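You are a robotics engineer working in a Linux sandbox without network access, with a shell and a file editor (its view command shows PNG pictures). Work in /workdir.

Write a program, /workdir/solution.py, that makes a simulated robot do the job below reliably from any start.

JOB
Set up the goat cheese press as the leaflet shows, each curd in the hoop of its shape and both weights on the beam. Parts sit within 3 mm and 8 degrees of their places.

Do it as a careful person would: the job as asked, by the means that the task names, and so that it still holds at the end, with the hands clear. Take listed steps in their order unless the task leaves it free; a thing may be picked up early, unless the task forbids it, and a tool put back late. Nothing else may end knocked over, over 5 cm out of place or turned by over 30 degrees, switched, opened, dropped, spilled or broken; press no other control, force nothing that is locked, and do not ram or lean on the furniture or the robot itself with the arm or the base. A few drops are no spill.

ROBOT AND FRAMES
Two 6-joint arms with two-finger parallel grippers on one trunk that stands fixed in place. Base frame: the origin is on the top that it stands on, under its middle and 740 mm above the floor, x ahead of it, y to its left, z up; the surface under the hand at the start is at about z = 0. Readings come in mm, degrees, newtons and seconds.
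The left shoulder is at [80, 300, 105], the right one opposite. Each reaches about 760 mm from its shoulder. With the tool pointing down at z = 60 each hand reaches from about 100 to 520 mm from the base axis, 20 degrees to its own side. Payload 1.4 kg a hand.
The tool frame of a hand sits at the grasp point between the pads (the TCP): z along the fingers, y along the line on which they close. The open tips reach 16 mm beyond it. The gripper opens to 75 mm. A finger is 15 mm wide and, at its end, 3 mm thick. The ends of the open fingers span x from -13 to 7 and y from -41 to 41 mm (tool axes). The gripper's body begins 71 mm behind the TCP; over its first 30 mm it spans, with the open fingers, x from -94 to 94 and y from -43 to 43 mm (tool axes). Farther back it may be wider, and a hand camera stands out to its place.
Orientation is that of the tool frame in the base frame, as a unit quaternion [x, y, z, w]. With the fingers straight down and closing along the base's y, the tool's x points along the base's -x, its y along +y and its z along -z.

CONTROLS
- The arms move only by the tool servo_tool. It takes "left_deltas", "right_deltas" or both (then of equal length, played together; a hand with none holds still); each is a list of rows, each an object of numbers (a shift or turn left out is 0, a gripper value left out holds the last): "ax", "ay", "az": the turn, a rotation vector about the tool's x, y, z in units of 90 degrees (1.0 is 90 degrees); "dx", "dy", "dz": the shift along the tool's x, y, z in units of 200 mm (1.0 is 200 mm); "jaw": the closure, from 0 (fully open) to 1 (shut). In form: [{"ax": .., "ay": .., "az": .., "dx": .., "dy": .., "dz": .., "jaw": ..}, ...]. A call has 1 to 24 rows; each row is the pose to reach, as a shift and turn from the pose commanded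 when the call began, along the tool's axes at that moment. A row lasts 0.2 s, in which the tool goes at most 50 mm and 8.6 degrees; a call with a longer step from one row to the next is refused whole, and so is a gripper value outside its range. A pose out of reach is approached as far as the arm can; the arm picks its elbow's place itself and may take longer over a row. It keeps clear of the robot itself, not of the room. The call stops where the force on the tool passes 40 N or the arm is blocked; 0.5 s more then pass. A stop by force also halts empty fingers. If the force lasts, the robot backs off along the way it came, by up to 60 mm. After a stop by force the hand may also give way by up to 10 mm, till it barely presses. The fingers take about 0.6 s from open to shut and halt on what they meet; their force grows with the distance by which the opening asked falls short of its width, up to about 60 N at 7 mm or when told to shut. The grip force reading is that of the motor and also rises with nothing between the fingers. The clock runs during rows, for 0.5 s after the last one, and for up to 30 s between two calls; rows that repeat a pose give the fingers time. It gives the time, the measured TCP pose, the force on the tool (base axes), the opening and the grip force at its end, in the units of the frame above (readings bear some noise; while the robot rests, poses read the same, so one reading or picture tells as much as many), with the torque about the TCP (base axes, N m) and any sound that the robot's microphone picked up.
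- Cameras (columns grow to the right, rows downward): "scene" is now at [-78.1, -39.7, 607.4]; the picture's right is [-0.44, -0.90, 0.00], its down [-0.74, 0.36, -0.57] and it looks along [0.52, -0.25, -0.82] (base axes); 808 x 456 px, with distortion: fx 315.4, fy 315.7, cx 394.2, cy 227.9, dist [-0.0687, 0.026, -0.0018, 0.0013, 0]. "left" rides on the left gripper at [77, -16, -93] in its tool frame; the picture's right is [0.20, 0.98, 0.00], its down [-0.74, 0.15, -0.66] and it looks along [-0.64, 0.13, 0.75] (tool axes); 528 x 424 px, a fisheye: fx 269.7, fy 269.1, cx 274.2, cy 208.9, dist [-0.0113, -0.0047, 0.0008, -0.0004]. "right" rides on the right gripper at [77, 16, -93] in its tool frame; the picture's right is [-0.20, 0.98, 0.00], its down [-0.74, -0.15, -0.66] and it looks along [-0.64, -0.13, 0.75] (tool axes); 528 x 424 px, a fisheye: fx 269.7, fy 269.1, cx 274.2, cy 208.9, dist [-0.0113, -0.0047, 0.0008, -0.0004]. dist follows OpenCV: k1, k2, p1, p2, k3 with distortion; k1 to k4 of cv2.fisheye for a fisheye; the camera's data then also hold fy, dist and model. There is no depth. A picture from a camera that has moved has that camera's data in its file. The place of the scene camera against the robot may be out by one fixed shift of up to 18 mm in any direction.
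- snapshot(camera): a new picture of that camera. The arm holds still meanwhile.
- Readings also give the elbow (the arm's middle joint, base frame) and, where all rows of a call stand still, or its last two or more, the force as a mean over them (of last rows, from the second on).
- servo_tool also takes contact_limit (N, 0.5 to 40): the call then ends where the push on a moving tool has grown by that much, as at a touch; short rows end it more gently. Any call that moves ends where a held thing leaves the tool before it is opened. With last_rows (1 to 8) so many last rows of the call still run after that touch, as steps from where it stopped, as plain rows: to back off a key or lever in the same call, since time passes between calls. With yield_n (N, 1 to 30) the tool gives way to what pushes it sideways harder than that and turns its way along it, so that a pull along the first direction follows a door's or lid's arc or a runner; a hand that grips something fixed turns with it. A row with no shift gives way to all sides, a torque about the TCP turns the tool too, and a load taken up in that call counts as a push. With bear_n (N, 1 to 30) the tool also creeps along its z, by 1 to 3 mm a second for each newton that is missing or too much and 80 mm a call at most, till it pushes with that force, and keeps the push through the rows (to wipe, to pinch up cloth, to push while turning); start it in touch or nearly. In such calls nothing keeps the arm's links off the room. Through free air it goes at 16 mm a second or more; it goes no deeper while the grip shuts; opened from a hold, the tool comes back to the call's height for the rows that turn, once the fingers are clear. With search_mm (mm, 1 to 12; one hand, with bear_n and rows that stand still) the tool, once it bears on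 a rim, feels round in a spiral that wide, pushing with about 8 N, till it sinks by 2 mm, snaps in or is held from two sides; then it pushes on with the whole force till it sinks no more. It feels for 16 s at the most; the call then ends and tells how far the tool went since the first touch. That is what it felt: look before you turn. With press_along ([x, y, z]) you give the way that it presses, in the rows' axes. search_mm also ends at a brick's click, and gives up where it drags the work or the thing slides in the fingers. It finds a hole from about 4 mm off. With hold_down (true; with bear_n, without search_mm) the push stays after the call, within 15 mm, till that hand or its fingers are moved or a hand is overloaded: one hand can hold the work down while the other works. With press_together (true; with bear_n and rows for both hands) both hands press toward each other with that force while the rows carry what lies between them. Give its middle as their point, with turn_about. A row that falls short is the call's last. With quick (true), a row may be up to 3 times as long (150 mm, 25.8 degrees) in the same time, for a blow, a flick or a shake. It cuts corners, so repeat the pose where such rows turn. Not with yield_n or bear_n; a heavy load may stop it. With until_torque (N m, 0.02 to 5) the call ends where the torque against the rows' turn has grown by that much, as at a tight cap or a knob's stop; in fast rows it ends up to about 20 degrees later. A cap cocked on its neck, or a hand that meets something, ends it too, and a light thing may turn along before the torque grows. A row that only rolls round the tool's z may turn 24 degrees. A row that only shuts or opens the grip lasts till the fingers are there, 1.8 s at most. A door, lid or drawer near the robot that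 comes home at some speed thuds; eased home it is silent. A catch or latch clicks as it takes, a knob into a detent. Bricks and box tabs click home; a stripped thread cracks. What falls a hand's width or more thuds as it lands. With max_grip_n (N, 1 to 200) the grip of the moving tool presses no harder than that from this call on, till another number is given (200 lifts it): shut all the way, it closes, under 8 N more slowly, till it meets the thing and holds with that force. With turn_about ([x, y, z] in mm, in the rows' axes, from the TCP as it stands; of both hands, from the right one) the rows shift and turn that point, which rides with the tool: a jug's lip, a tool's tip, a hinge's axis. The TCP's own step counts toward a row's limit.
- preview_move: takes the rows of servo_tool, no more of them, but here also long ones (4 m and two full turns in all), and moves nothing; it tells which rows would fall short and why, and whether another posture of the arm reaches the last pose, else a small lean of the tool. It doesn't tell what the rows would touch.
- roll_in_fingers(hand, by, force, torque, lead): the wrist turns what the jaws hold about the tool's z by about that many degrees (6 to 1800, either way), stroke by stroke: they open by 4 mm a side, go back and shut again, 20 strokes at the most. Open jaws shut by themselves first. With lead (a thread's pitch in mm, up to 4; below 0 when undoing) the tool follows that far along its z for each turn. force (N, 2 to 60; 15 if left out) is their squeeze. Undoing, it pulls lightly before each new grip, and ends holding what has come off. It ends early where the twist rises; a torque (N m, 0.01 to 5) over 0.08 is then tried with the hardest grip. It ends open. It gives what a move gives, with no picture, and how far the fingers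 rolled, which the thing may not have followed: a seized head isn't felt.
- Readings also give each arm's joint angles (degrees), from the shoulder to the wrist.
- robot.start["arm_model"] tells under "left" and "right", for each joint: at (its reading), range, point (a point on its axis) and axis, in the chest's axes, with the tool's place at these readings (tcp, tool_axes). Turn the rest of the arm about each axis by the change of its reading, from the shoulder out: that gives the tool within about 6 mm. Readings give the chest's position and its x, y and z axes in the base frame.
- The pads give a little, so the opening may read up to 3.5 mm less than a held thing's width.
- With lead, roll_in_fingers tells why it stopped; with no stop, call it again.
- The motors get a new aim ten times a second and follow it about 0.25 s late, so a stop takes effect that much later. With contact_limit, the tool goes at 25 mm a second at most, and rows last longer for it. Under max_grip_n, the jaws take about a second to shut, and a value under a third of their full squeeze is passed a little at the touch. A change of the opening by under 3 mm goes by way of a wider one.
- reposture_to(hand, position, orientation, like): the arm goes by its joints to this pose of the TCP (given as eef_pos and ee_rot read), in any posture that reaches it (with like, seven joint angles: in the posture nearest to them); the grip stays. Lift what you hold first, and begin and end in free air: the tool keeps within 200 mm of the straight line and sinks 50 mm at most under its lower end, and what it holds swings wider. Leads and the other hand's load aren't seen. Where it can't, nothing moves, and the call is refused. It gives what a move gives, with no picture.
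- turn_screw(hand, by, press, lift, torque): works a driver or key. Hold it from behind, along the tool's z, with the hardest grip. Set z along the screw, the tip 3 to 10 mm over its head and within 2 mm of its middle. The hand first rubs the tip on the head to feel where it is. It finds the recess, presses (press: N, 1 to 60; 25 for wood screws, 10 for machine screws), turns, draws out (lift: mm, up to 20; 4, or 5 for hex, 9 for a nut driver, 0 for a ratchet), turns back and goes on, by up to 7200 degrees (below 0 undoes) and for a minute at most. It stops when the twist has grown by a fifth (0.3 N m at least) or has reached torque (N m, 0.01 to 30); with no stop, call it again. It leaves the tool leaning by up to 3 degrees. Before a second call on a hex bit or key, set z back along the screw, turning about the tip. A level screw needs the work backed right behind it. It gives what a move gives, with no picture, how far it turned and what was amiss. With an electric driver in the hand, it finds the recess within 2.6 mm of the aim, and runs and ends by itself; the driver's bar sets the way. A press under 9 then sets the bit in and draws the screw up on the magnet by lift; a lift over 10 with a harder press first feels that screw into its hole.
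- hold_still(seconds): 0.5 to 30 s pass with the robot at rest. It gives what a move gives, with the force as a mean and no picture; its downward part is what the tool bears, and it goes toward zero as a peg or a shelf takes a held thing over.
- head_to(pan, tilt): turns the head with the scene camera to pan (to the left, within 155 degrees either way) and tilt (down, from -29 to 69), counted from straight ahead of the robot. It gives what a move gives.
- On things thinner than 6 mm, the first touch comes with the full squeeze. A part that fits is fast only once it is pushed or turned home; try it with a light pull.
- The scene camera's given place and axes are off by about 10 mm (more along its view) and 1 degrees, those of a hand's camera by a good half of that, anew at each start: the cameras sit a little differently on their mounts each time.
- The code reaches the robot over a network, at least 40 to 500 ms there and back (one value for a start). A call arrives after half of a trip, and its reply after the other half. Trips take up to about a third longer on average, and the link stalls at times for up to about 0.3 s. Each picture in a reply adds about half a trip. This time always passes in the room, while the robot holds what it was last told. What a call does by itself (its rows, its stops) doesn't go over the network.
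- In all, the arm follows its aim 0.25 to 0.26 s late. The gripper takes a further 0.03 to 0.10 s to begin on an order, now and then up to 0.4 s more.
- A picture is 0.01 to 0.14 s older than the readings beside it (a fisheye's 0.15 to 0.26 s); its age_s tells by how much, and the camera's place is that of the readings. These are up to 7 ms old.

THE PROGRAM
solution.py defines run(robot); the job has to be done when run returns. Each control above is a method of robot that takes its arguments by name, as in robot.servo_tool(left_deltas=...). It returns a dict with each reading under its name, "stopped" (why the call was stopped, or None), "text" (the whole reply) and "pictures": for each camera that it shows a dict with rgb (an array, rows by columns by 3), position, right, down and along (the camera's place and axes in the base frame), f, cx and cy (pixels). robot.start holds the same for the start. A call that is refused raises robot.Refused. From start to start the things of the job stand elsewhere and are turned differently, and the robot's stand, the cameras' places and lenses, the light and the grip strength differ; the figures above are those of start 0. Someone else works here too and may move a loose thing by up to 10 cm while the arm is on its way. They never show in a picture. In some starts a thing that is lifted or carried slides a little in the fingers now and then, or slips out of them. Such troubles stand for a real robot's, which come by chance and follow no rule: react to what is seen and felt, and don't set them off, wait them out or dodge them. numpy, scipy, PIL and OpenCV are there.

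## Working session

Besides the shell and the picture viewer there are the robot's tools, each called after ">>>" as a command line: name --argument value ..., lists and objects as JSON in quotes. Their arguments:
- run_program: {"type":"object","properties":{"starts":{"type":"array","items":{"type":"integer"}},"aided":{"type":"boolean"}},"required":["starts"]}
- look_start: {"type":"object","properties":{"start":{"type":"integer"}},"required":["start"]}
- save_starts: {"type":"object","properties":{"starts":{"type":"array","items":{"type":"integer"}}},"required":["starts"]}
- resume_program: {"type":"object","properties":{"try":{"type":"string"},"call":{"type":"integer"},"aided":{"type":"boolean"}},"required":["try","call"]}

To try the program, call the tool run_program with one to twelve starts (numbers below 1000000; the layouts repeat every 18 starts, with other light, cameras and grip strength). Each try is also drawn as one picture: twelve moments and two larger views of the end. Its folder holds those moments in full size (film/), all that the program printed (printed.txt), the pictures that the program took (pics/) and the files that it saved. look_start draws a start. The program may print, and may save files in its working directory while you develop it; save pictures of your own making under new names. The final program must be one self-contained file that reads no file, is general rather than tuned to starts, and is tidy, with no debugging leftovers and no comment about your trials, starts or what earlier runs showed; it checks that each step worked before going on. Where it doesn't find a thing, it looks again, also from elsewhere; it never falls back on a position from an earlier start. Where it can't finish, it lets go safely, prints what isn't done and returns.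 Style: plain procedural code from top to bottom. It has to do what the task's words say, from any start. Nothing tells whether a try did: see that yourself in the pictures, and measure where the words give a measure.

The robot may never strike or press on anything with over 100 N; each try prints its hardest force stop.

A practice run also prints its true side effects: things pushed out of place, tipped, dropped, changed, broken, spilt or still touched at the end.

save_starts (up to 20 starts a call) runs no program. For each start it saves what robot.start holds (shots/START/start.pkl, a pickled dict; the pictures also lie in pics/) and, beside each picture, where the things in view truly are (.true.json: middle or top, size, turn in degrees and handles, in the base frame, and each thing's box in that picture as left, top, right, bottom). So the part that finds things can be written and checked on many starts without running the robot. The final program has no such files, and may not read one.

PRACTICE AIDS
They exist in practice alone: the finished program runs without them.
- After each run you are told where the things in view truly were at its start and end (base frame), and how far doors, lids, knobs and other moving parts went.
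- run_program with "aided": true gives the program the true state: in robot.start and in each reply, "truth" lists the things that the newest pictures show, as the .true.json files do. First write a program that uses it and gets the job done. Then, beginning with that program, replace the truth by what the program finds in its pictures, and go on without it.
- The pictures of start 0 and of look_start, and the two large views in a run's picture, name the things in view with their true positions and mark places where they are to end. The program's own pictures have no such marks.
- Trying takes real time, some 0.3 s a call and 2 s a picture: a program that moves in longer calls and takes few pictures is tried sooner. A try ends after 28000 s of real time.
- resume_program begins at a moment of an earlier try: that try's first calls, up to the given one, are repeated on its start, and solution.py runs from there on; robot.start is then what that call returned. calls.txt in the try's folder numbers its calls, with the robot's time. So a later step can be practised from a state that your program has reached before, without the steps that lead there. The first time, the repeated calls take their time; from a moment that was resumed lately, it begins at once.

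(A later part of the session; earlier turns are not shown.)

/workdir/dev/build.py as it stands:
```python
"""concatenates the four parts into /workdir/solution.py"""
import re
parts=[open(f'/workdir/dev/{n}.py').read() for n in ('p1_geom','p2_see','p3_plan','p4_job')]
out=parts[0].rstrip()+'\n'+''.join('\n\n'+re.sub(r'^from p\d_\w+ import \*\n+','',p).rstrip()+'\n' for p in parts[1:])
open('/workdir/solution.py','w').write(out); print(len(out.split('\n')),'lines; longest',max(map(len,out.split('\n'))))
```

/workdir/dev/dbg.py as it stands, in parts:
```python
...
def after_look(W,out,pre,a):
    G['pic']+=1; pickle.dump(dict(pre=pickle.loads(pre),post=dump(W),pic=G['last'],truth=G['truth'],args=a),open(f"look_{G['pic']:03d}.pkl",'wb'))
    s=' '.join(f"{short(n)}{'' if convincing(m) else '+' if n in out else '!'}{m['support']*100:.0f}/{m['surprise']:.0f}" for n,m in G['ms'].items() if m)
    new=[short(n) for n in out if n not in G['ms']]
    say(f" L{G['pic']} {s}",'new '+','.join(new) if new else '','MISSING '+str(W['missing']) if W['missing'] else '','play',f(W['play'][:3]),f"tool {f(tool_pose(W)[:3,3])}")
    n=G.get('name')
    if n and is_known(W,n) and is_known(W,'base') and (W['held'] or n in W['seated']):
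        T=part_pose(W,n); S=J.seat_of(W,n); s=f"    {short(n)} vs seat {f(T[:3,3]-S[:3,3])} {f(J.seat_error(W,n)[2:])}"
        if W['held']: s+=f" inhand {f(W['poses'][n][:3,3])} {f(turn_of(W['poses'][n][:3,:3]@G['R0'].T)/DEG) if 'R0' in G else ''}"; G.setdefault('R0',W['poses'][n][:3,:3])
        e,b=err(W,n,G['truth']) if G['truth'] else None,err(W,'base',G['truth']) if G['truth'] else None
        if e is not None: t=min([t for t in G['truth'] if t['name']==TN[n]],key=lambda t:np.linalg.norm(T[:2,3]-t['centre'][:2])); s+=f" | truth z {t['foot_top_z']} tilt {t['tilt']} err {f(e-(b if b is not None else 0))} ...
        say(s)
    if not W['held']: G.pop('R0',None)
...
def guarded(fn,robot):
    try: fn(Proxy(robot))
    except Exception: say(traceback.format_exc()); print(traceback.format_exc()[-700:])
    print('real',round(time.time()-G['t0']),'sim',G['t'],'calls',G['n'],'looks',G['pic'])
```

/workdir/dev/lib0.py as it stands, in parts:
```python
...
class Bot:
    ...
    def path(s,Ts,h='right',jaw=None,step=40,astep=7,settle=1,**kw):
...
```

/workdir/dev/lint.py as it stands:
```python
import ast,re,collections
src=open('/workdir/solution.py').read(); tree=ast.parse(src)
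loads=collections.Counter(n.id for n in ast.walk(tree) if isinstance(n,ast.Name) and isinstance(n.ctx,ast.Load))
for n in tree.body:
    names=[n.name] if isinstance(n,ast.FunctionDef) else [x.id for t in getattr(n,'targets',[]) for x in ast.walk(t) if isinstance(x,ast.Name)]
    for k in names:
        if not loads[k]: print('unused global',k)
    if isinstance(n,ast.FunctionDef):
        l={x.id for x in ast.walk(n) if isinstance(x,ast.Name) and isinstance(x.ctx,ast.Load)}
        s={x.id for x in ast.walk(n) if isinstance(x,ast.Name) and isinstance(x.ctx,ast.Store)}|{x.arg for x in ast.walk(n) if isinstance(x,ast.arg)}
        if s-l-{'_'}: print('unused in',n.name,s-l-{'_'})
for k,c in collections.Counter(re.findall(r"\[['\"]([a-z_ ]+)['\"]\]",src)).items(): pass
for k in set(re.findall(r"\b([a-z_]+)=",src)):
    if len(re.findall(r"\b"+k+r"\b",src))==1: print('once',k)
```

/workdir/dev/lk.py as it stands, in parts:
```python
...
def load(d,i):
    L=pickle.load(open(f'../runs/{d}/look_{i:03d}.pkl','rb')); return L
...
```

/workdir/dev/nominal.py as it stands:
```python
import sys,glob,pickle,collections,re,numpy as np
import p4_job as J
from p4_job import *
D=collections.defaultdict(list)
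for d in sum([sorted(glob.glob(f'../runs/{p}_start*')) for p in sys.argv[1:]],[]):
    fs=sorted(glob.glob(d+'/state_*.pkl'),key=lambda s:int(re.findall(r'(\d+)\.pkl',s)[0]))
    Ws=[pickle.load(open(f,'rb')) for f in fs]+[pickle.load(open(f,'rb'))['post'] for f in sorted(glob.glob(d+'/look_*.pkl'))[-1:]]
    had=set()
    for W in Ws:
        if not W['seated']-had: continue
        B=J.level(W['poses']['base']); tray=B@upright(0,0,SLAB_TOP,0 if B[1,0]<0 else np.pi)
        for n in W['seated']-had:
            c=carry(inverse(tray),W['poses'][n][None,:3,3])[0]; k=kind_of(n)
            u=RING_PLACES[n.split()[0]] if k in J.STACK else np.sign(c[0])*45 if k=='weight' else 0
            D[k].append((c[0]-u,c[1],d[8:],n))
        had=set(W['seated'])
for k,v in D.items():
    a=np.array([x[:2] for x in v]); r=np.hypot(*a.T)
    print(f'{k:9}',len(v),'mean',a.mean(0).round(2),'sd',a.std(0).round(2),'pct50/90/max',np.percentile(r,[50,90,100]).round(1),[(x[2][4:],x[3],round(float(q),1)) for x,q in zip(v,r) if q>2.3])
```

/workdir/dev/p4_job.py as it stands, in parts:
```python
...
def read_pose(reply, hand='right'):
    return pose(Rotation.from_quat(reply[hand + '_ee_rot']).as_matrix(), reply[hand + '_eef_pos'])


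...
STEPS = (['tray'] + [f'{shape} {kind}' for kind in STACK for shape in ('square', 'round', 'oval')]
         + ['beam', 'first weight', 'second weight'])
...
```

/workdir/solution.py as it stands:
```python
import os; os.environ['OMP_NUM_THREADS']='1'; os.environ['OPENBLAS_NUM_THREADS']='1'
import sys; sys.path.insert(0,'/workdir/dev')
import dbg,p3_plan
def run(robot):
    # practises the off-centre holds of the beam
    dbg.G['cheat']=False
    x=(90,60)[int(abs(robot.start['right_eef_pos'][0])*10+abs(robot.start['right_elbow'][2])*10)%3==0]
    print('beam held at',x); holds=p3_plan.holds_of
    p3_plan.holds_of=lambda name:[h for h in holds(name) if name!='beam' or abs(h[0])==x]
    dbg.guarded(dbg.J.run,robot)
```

```bash
cd /workdir/dev; export OMP_NUM_THREADS=1; python3 build.py; python3 nominal.py 024; for s in $(seq 124 135); do echo -n "$s "; awk '/put_in_place beam/{c++} /put_in_place first/{c++} c==1' ../runs/024_start$s/dbg.txt | grep "bea vs seat" | grep inhand | sed -n '1p;$p' | sed 's/.*inhand//; s/| truth z//; s/err.*//' | tr '\n' ' '; awk '/put_in_place beam/{c++} /put_in_place first/{c++} c==1' ../runs/024_start$s/dbg.txt | grep -c STOP; done; cat rep.sh; ./rep.sh 024 2>&1 | cut -c1-220 | head -60
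```

```text
1909 lines; longest 120
tray      12 mean [ 0.22 -0.07] sd [0.53 0.68] pct50/90/max [0.8 1.2 1.6] []
plate     36 mean [-0.1  -0.38] sd [0.52 0.62] pct50/90/max [0.8 1.4 1.6] []
hoop      36 mean [ 0.09 -0.38] sd [0.67 0.63] pct50/90/max [0.9 1.5 2. ] []
curd      36 mean [-0.05 -0.33] sd [0.58 0.7 ] pct50/90/max [0.7 1.6 2.1] []
follower  36 mean [ 0.04 -0.08] sd [0.57 0.75] pct50/90/max [0.8 1.5 2. ] []
beam      12 mean [0.25 0.31] sd [0.7  0.45] pct50/90/max [0.8 1.2 1.7] []
weight    24 mean [ 0.06 -0.04] sd [0.55 0.66] pct50/90/max [0.6 1.3 1.6] []
124  [90.5 0.0 4.8]   [8.0, 50.0] tilt 0   [90.5 0.2 4.8] [-0.1 -0.0 0.0]  [111.0, 151.0] tilt 0  0
125  [91.8 0.2 2.3]   [10.0, 52.0] tilt 0   [92.1 0.4 1.9] [-0.1 0.1 0.1]  [111.0, 151.0] tilt 1  0
126  [61.3 0.0 4.9]   [10.0, 51.0] tilt 0   [61.7 0.1 8.6] [-0.6 -3.2 -0.0]  [110.0, 151.0] tilt 1  0
127  [61.3 0.1 4.6]   [11.0, 52.0] tilt 0   [61.1 0.2 4.7] [-0.1 -0.1 0.1]  [111.0, 151.0] tilt 1  0
128  [91.0 -0.6 -3.7]   [11.0, 53.0] tilt 0   [91.1 -0.6 -3.6] [0.0 -0.1 -0.0]  [111.0, 152.0] tilt 0  0
129  [60.6 -0.0 4.6]   [10.0, 50.0] tilt 0   [60.6 0.0 4.6] [-0.0 -0.1 0.0]  [110.0, 152.0] tilt 1  0
130  [61.4 0.5 14.7]   [12.0, 52.0] tilt 0   [61.5 0.7 14.4] [-0.3 0.1 0.1]  [111.0, 151.0] tilt 0  0
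131  [61.2 -0.1 4.0]   [10.0, 52.0] tilt 1   [61.4 -0.1 3.9] [0.1 -0.1 0.0]  [110.0, 152.0] tilt 0  0
132  [61.1 0.0 10.1]   [10.0, 52.0] tilt 0   [61.0 0.2 10.0] [-0.3 -0.0 0.1]  [111.0, 151.0] tilt 1  0
133  [90.6 0.3 11.6]   [8.0, 50.0] tilt 0   [90.6 0.6 11.4] [-0.3 0.1 0.1]  [111.0, 152.0] tilt 0  0
134  [90.8 0.2 10.4]   [11.0, 54.0] tilt 1   [91.0 0.4 10.2] [-0.3 0.1 0.0]  [111.0, 151.0] tilt 1  0
135  [90.8 -0.5 5.1]   [10.0, 53.0] tilt 1   [90.9 -0.4 5.1] [-0.2 -0.1 0.1]  [110.0, 152.0] tilt 0  0
#!/bin/bash
# rep.sh batch : troubles of each run
for d in /workdir/runs/$1_start*; do echo "== $(basename $d)"; grep -hE "^set_aside [a-z]|^lose  |^(close_on|line_up|inspect) -> False|STOP|REACH|^travel -> [^N]|thud|Traceback|est False|put_in_place -> [^N]" $d/dbg.txt | sed -e 's/(right hand)//; s/; the commanded.*//; s/F \[[^]]*\]//' | cut -c1-150 | head -${2:-12}; done
== 024_start124
put_in_place -> no longer where it was seen
== 024_start125
== 024_start126
  #368 t638 24r 337.4mm   -> [440.2 -634.2 68.4]  op 44.5 0.1 STOP stopped in row 10 : the held thing left the tool
travel -> stopped in row 10 : the held thing left the tool
lose  (call 368, real 1094s)
put_in_place -> slipped out of the fingers
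  #528 t941 23r 170.5mm   -> [419.0 -39.7 95.2]  op 0.0 45.5 STOP stopped in row 19 : the held thing left the tool
travel -> stopped in row 19 : the held thing left the tool
lose  (call 528, real 1577s)
put_in_place -> slipped out of the fingers
== 024_start127
  #466 t793 11r 50.9mm   -> [271.0 -221.9 171.7]  op 57.8 0.2  REACH: row 1 (row 1: joint 4 at its end (1 is at the shoulder); short by 6.0 mm and 0.0
  #467 t794 11r 48.3mm   -> [270.6 -221.4 172.7]  op 57.8 0.0  REACH: row 1 (row 1: joint 4 at its end (1 is at the shoulder); short by 9.0 mm and 0.0
travel -> fell short
  #499 t843 11r 55.9mm   -> [271.2 -234.1 194.6]  op 62.5 0.2  REACH: row 3 (row 3: joint 4 at its end (1 is at the shoulder); short by 4.0 mm and 2.0
  #500 t844 10r 44.5mm   -> [272.8 -234.1 193.8]  op 62.5 0.0  REACH: row 1 (row 1: joint 4 at its end (1 is at the shoulder); short by 4.0 mm and 2.0
travel -> fell short
  #539 t901 13r 59.9mm   -> [282.3 -317.8 199.4]  op 62.2 0.0  REACH: row 5 (row 5: joint 4 at its end (1 is at the shoulder); short by 5.0 mm and 3.0
  #540 t902 11r 38.8mm   -> [282.3 -317.8 199.4]  op 62.2 0.1  REACH: row 1 (row 1: joint 4 at its end (1 is at the shoulder); short by 9.0 mm and 0.0
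travel -> fell short
== 024_start128
close_on -> False
put_in_place -> no longer where it was seen
== 024_start129
close_on -> False
put_in_place -> no longer where it was seen
  #493 t889 13r 57.7mm   -> [287.0 -241.6 200.0]  op 62.0 0.1  REACH: row 6 (row 6: joint 4 at its end (1 is at the shoulder); short by 7.0 mm and 6.0
  #494 t890 9r 32.9mm   -> [287.4 -241.9 199.8]  op 62.0 0.1  REACH: row 1 (row 1: joint 4 at its end (1 is at the shoulder); short by 3.0 mm and 2.0 
travel -> fell short
  #526 t943 13r 58.2mm   -> [282.0 -328.8 199.4]  op 62.2 0.1  REACH: row 6 (row 6: joint 4 at its end (1 is at the shoulder); short by 7.0 mm and 5.0
  #527 t944 9r 33.4mm   -> [282.7 -329.0 198.6]  op 62.2 0.0  REACH: row 1 (row 1: joint 4 at its end (1 is at the shoulder); short by 3.0 mm and 2.0 
travel -> fell short
== 024_start130
put_in_place -> no longer where it was seen
SEATED? oval hoop est False [1.9 0.1 0.0 -0.1] true True [0.8 -2.2 0.0 0.0 1.0]
close_on -> False
  #327 t536 18r 90.1mm   -> [415.5 -652.4 88.7]  op 74.4 0.0  REACH: row 15 (row 15: joint 4 at its end (1 is at the shoulder); short by 19.0 mm and 4
  #328 t538 9r 49.0mm   -> [417.4 -653.5 78.4]  op 74.4 0.1  REACH: row 6 (row 6: joint 4 at its end (1 is at the shoulder); short by 17.0 mm and 4.0 
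travel -> fell short
put_in_place -> not taken up
  #360 t589 13r 62.2mm   -> [262.6 -249.0 144.4]  op 45.5 0.1  REACH: row 11 (row 11: joint 6 at its end (1 is at the shoulder); short by 4.0 mm and 3
== 024_start131
  #453 t783 11r 32.7mm   -> [245.2 -318.3 174.5]  op 57.6 0.1  REACH: row 1 (row 1: joint 4 at its end (1 is at the shoulder); short by 5.0 mm and 0.0
  #454 t784 11r 27.8mm   -> [245.4 -318.5 175.3]  op 57.6 0.1  REACH: row 1 (row 1: joint 4 at its end (1 is at the shoulder); short by 9.0 mm and 0.0
travel -> fell short
  #486 t832 10r 56.6mm   -> [227.5 -235.1 194.2]  op 62.7 0.0  REACH: row 3 (row 3: joint 4 at its end (1 is at the shoulder); short by 4.0 mm and 2.0
  #487 t832 8r 43.3mm   -> [228.4 -235.4 193.6]  op 62.7 0.1  REACH: row 1 (row 1: joint 4 at its end (1 is at the shoulder); short by 4.0 mm and 2.0 
travel -> fell short
  #519 t889 11r 61.0mm   -> [252.9 -320.1 197.7]  op 61.5 0.0  REACH: row 5 (row 5: joint 4 at its end (1 is at the shoulder); short by 8.0 mm and 6.0
  #520 t890 8r 35.4mm   -> [254.4 -320.5 197.5]  op 61.5 0.1  REACH: row 1 (row 1: joint 4 at its end (1 is at the shoulder); short by 4.0 mm and 2.0 
travel -> fell short
== 024_start132
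== 024_start133
  #474 t801 9r 58.7mm   -> [301.9 -202.5 184.2]  op 57.5 0.0  REACH: row 2 (row 2: joint 4 at its end (1 is at the shoulder); short by 4.0 mm and 1.0 
  #475 t802 8r 48.6mm   -> [301.9 -202.4 184.1]  op 57.5 0.1  REACH: row 1 (row 1: joint 4 at its end (1 is at the shoulder); short by 5.0 mm and 1.0 
travel -> fell short
  #509 t857 14r 62.4mm   -> [289.9 -234.5 197.6]  op 62.4 0.1  REACH: row 5 (row 5: joint 4 at its end (1 is at the shoulder); short by 6.0 mm and 4.0
  #510 t858 11r 43.8mm   -> [291.1 -233.8 196.5]  op 62.4 0.0  REACH: row 1 (row 1: joint 4 at its end (1 is at the shoulder); short by 4.0 mm and 2.0
```

```bash
cd /workdir/dev; awk '/put_in_place oval curd/{c++} /put_in_place square follower/{c=9} c==1||c==2' ../runs/024_start130/dbg.txt | cut -c1-250 | head -48
```

```text
put_in_place oval curd (call 314, real 957s)
pick_up oval curd (call 314, real 957s)
  #315 t512 2r 0.0mm 0.0 {'max_grip_n': 200} -> [300.6 -207.7 130.7] F [-0.9 0.5 0.0] op 74.4 0.1 
travel  (call 315, real 958s)
  #316 t516 13r 332.6mm   -> [502.2 -470.7 119.3] F [-3.3 2.0 -1.4] op 74.4 0.2 
  #317 t519 13r 244.1mm   -> [485.2 -711.7 80.8] F [6.3 -5.9 0.7] op 74.4 0.0 
travel -> None
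 L86 oc91/2 boa98/1   play [0.1 0.5 0.2] tool [469.7 -715.2 74.9]
close_on oval curd (call 318, real 965s)
  #319 t522 6r 43.3mm  {'contact_limit': 18} -> [513.7 -721.1 51.6] F [-2.7 2.4 -0.8] op 74.4 0.0 
 L87 oc85/14 boa96/2   play [-0.2 -1.6 -0.4] tool [496.6 -727.1 45.8]
  #321 t523 2r 7.2mm   -> [515.2 -719.9 44.3] F [1.8 -4.1 0.6] op 74.4 0.1 
  #322 t524 2r 1.0mm   -> [516.1 -719.6 44.4] F [-5.7 6.5 -1.4] op 74.4 0.1 
  #323 t525 2r 1.4mm   -> [514.2 -719.8 41.6] F [3.3 -3.3 -0.1] op 74.4 0.1 
  #324 t526 2r 3.8mm   -> [516.2 -722.0 49.5] F [-3.1 3.9 -0.4] op 74.4 0.1 
close_on -> False
  #325 t528 6r 54.9mm   -> [482.6 -708.1 88.1] F [2.8 -2.2 0.3] op 74.4 0.1 
pick_up -> False
travel  (call 325, real 974s)
  #326 t532 19r 87.9mm   -> [419.7 -662.2 130.7] F [-1.8 1.4 -1.0] op 74.4 0.0 
  #327 t536 18r 90.1mm   -> [415.5 -652.4 88.7] F [3.7 -5.7 1.2] op 74.4 0.0  REACH: row 15 (row 15: joint 4 at its end (1 is at the shoulder); short by 19.0 mm and 4.0 degrees)
  #328 t538 9r 49.0mm   -> [417.4 -653.5 78.4] F [-3.9 4.7 -1.6] op 74.4 0.1  REACH: row 6 (row 6: joint 4 at its end (1 is at the shoulder); short by 17.0 mm and 4.0 degrees)
travel -> fell short
 L88 oc97/10 boa100/7 of99/0 bea100/5   play [-0.7 -1.1 1.3] tool [401.6 -654.7 75.4]
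put_in_place -> not taken up
put_in_place oval curd (call 329, real 985s)
pick_up oval curd (call 329, real 985s)
  #330 t540 2r 0.0mm 0.2626666666666667 {'max_grip_n': 200} -> [419.1 -655.6 78.8] F [1.1 -1.4 0.2] op 55.9 0.1 
travel  (call 330, real 986s)
  #331 t544 21r 96.3mm   -> [508.4 -679.2 79.6] F [2.2 -2.2 0.4] op 55.9 0.1 
travel -> None
 L89 oc89/4 boa94/2   play [-0.5 -1.0 0.3] tool [490.8 -684.3 73.3]
close_on oval curd (call 332, real 992s)
  #333 t546 2r 4.9mm   -> [513.4 -681.0 82.3] F [1.6 0.1 0.1] op 55.9 0.0 
  #334 t548 6r 47.2mm  {'contact_limit': 18} -> [519.7 -714.5 48.9] F [-3.6 3.0 -1.4] op 55.9 0.0 
 L90 oc!65/0 boa90/8   play [-0.3 1.2 -0.1] tool [503.6 -718.2 42.0]
  #336 t550 2r 4.8mm   -> [520.1 -717.1 46.4] F [-7.0 5.5 -1.6] op 55.9 0.1 
  #337 t550 2r 1.6mm   -> [518.4 -717.7 42.9] F [4.5 -3.7 0.7] op 55.9 0.0 
  #338 t552 2r 1.8mm   -> [518.8 -717.6 44.8] F [-0.4 0.9 -1.5] op 55.9 0.0 
  #339 t552 2r 0.7mm   -> [519.2 -717.9 46.4] F [-1.1 1.5 -0.1] op 55.9 0.0 
  #340 t555 2r 0.0mm 1.0 {'max_grip_n': 14} -> [519.1 -718.6 47.3] F [-1.1 1.2 -0.5] op 38.7 14.0 
close_on -> True
  #341 t556 4r 19.7mm   -> [514.7 -702.8 57.3] F [2.1 -2.2 0.5] op 38.7 13.8 
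 L91 boa93/7 oc88/2   play [-0.4 -0.9 0.6] tool [496.7 -708.0 50.0]
    oc vs seat [227.7 -416.3 -23.5] [1.0 -10.5] inhand [18.3 -0.1 27.6]  | truth z [17.0, 48.0] tilt 1 err [-6.3 -3.0 -0.0 -0.1]
pick_up -> True
set_in_seat oval curd (call 342, real 1008s)
travel  (call 342, real 1008s)
```

```bash
cd /workdir/dev; sed -n 455,460p ../runs/023_start114/calls.txt | cut -c1-160; cat > stub_res.py <<'E'
import os; os.environ['OMP_NUM_THREADS']='1'; os.environ['OPENBLAS_NUM_THREADS']='1'
import sys,pickle; sys.path.insert(0,'/workdir/dev')
import dbg
J=dbg.J
def run(robot):
    dbg.G['cheat']=False
    def start_up(r):
        W=pickle.load(open('/workdir/runs/023_start114/state_457.pkl','rb')); W['robot']=r; W['tried']=[]
        print('reading off',(J.read_pose(r.start)-W['reading'])[:3,3]); return W
    J.start_up=start_up
    search=J.search; J.search=lambda W,names: True if len(names)>1 else search(W,names)
    J.STEPS=J.STEPS[:]
    pip=J.put_in_place; J.put_in_place=lambda W,n: None if n in W['seated'] else pip(W,n)
    dbg.guarded(J.run,robot)
E
cp stub_res.py ../solution.py
```

```text
455 774.3 s servo_tool
456 776.0 s servo_tool
457 776.0 s snapshot
458 778.5 s servo_tool
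459 782.5 s servo_tool
460 782.6 s snapshot
```

>>> resume_program --try "023_start114" --call 457 --aided true

```text
start 114: the program ran to its end; ended at 927 s after 93 calls; force stops 0; side effects: none; picture: runs/025_start114/film.png
truly, at the start (base frame, mm): cheese press base middle [266.0, -283.0, 76.0], turned -86.0 degrees; whey tray middle [451.0, -84.0, 8.0], turned -87.0 degrees; round drain plate middle [186.0, -48.0, 8.0], turned -77.0 degrees; round cheese hoop middle [150.0, -607.0, 25.0], turned -106.0 degrees; round curd middle [379.0, -727.0, 23.0], turned -88.0 degrees; round follower middle [348.0, 35.0, 20.0], turned -83.0 degrees; oval drain plate middle [224.0, -505.0, 8.0], turned -95.0 degrees; oval cheese hoop middle [263.0, 51.0, 25.0], turned -128.0 degrees; oval curd middle [463.0, -735.0, 23.0], turned -104.0 degrees; oval follower middle [346.0, -617.0, 20.0], turned -79.0 degrees; square drain plate middle [343.0, -57.0, 8.0], turned -85.0 degrees; square cheese hoop middle [355.0, -488.0, 25.0], turned -85.0 degrees; square curd middle [294.0, -720.0, 23.0], turned -91.0 degrees; square follower middle [319.0, 147.0, 20.0], turned -63.0 degrees; press beam middle [440.0, -422.0, 20.0], turned -85.0 degrees; iron weight middle [434.0, 95.0, 16.0], turned -99.0 degrees
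truly, at the end (base frame, mm): cheese press base middle [189.0, -292.0, 76.0], turned -85.0 degrees; whey tray middle [189.0, -291.0, 29.0], turned -85.0 degrees; round drain plate middle [182.0, -214.0, 33.0], turned 175.0 degrees; round cheese hoop middle [182.0, -214.0, 58.0], turned -64.0 degrees; round follower middle [182.0, -215.0, 91.0], turned -110.0 degrees; oval drain plate middle [189.0, -292.0, 33.0], turned -85.0 degrees; oval cheese hoop middle [188.0, -292.0, 58.0], turned -85.0 degrees; oval follower middle [188.0, -293.0, 91.0], turned -85.0 degrees; square cheese hoop middle [195.0, -368.0, 58.0], turned 5.0 degrees; square follower middle [195.0, -369.0, 91.0], turned -175.0 degrees; press beam middle [189.0, -292.0, 131.0], turned -85.0 degrees; iron weight middle [192.0, -337.0, 142.0], turned -175.0 degrees; iron weight middle [185.0, -247.0, 142.0], turned -74.0 degrees; cheese press leaflet middle [654.0, -10.0, 133.0], turned -92.0 degrees
reading off [-0.10671019  0.46998175 -0.22393453]
real 1039 sim 926.7 calls 93 looks 23
```

```bash
cd /workdir/dev; python3 build.py; python3 lint.py | grep -v once; cmp ../solution.py ../old3/solution_024.py && echo same; grep -nE "open\(|pickle|import |truth|print\(" ../solution.py; cat meas20.py | head -40
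```

```text
1909 lines; longest 120
unused global run
same
7:import cv2
8:import numpy as np
9:from scipy.spatial import ConvexHull
10:from scipy.spatial.transform import Rotation
1900:            print(f'{left[0]}: {trouble}')
1908:        print('Not done:', ', '.join(left))
import numpy as np
# base, tray, round p/h/f, oval p/h/f, square p/h/f, beam, weights  (x y yaw)
D={76:"280 -291 -84;281 -290 -83;272 -212;272 -213;271 -213;281 -290 -84;281 -291 96;280 -291 -83;290 -367 -173;290 -367 7;290 -367 -173;279 -292 -83;284 -335;274 -248",
77:"235 -276 -77;235 -277 -77;217 -200;218 -201;218 -201;235 -277 -77;234 -276 103;235 -277 -77;253 -353 -77;254 -353 103;254 -353 -168;235 -275 -77;244 -319;224 -230",
78:"266 -283 -86;266 -283 -86;261 -206;261 -206;262 -206;266 -285 93;266 -285 -87;266 -286 -87;272 -361 -176;272 -361 3;273 -360 -177;267 -284 94;270 -328;265 -240",
79:"279 -285 -101;279 -285 -100;293 -209;293 -209;292 -209;279 -286 79;279 -286 -101;278 -285 -102;265 -362 170;265 -362 -10;266 -363 170;280 -286 79;272 -329;288 -240",
80:"269 -282 -100;268 -283 -100;282 -206;282 -206;282 -206;268 -284 -100;269 -284 -100;269 -283 -100;256 -359 80;256 -359 -10;257 -359 -100;269 -282 81;263 -326;276 -238",
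81:"301 -296 -92;302 -296 -92;303 -218;304 -218;304 -218;301 -298 88;301 -298 -92;302 -297 -92;299 -374 178;299 -374 -2;300 -374 -92;302 -295 -92;301 -341;302 -250",
82:"255 -268 -92;254 -269 -91;256 -191;256 -191;256 -191;254 -271 89;254 -270 -90;253 -270 -90;252 -347 -91;252 -346 -2;252 -346 177;256 -268 88;254 -313;258 -223",
83:"282 -281 -94;283 -282 -94;288 -204;288 -204;288 -204;282 -283 86;281 -282 -93;280 -282 -93;276 -360 176;276 -360 -4;276 -360 -94;283 -282 86;279 -327;285 -237",
84:"259 -285 -94;259 -286 -94;264 -208;264 -208;264 -208;258 -286 -94;258 -286 -94;258 -286 -94;254 -363 176;254 -363 -4;254 -363 177;259 -284 86;257 -329;261 -239",
85:"275 -288 -83;274 -288 -83;266 -210;265 -210;266 -210;274 -288 -84;275 -288 96;275 -288 -84;284 -365 -173;283 -365 6;284 -365 -174;276 -288 -83;281 -332;270 -243",
86:"289 -292 -88;290 -292 -88;286 -214;286 -215;286 -215;289 -293 -89;289 -293 -90;289 -294 -90;293 -369 -178;293 -370 91;293 -370 -89;290 -292 -88;292 -337;288 -248",
87:"271 -282 -76;271 -282 -76;252 -206;251 -206;252 -206;271 -283 104;270 -283 104;270 -283 -75;290 -357 -166;290 -357 13;290 -357 -167;272 -282 -76;284 -326;261 -239"}
N='tray rp rh rf op oh of sp sh sf beam w1 w2'.split(); U=[0,-78,-78,-78,1,1,1,78,78,78,0,45,-45]; S=[360,0,0,0,180,180,180,90,90,90,180,0,0]
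A=[]
for k,s in D.items():
    r=[np.array(x.split(),float) for x in s.split(';')]; b=r[0]; a=np.radians(b[2]); R=np.array([[np.cos(a),np.sin(a)],[-np.sin(a),np.cos(a)]])
    e=np.array([R@(p[:2]-b[:2])-[u,0] for p,u in zip(r[1:],U)]); A.append(e); d=np.hypot(*e.T)
    t=[abs((p[2]-b[2]+s/2)%s-s/2) if s else 0 for p,s in zip(r[1:],S)]
    print(k,'worst',N[d.argmax()],d.max().round(1),e[d.argmax()].round(1),'turn',max(t))
A=np.array(A); print({n:tuple(m.round(1).tolist()) for n,m in zip(N,A.mean(0))})
```

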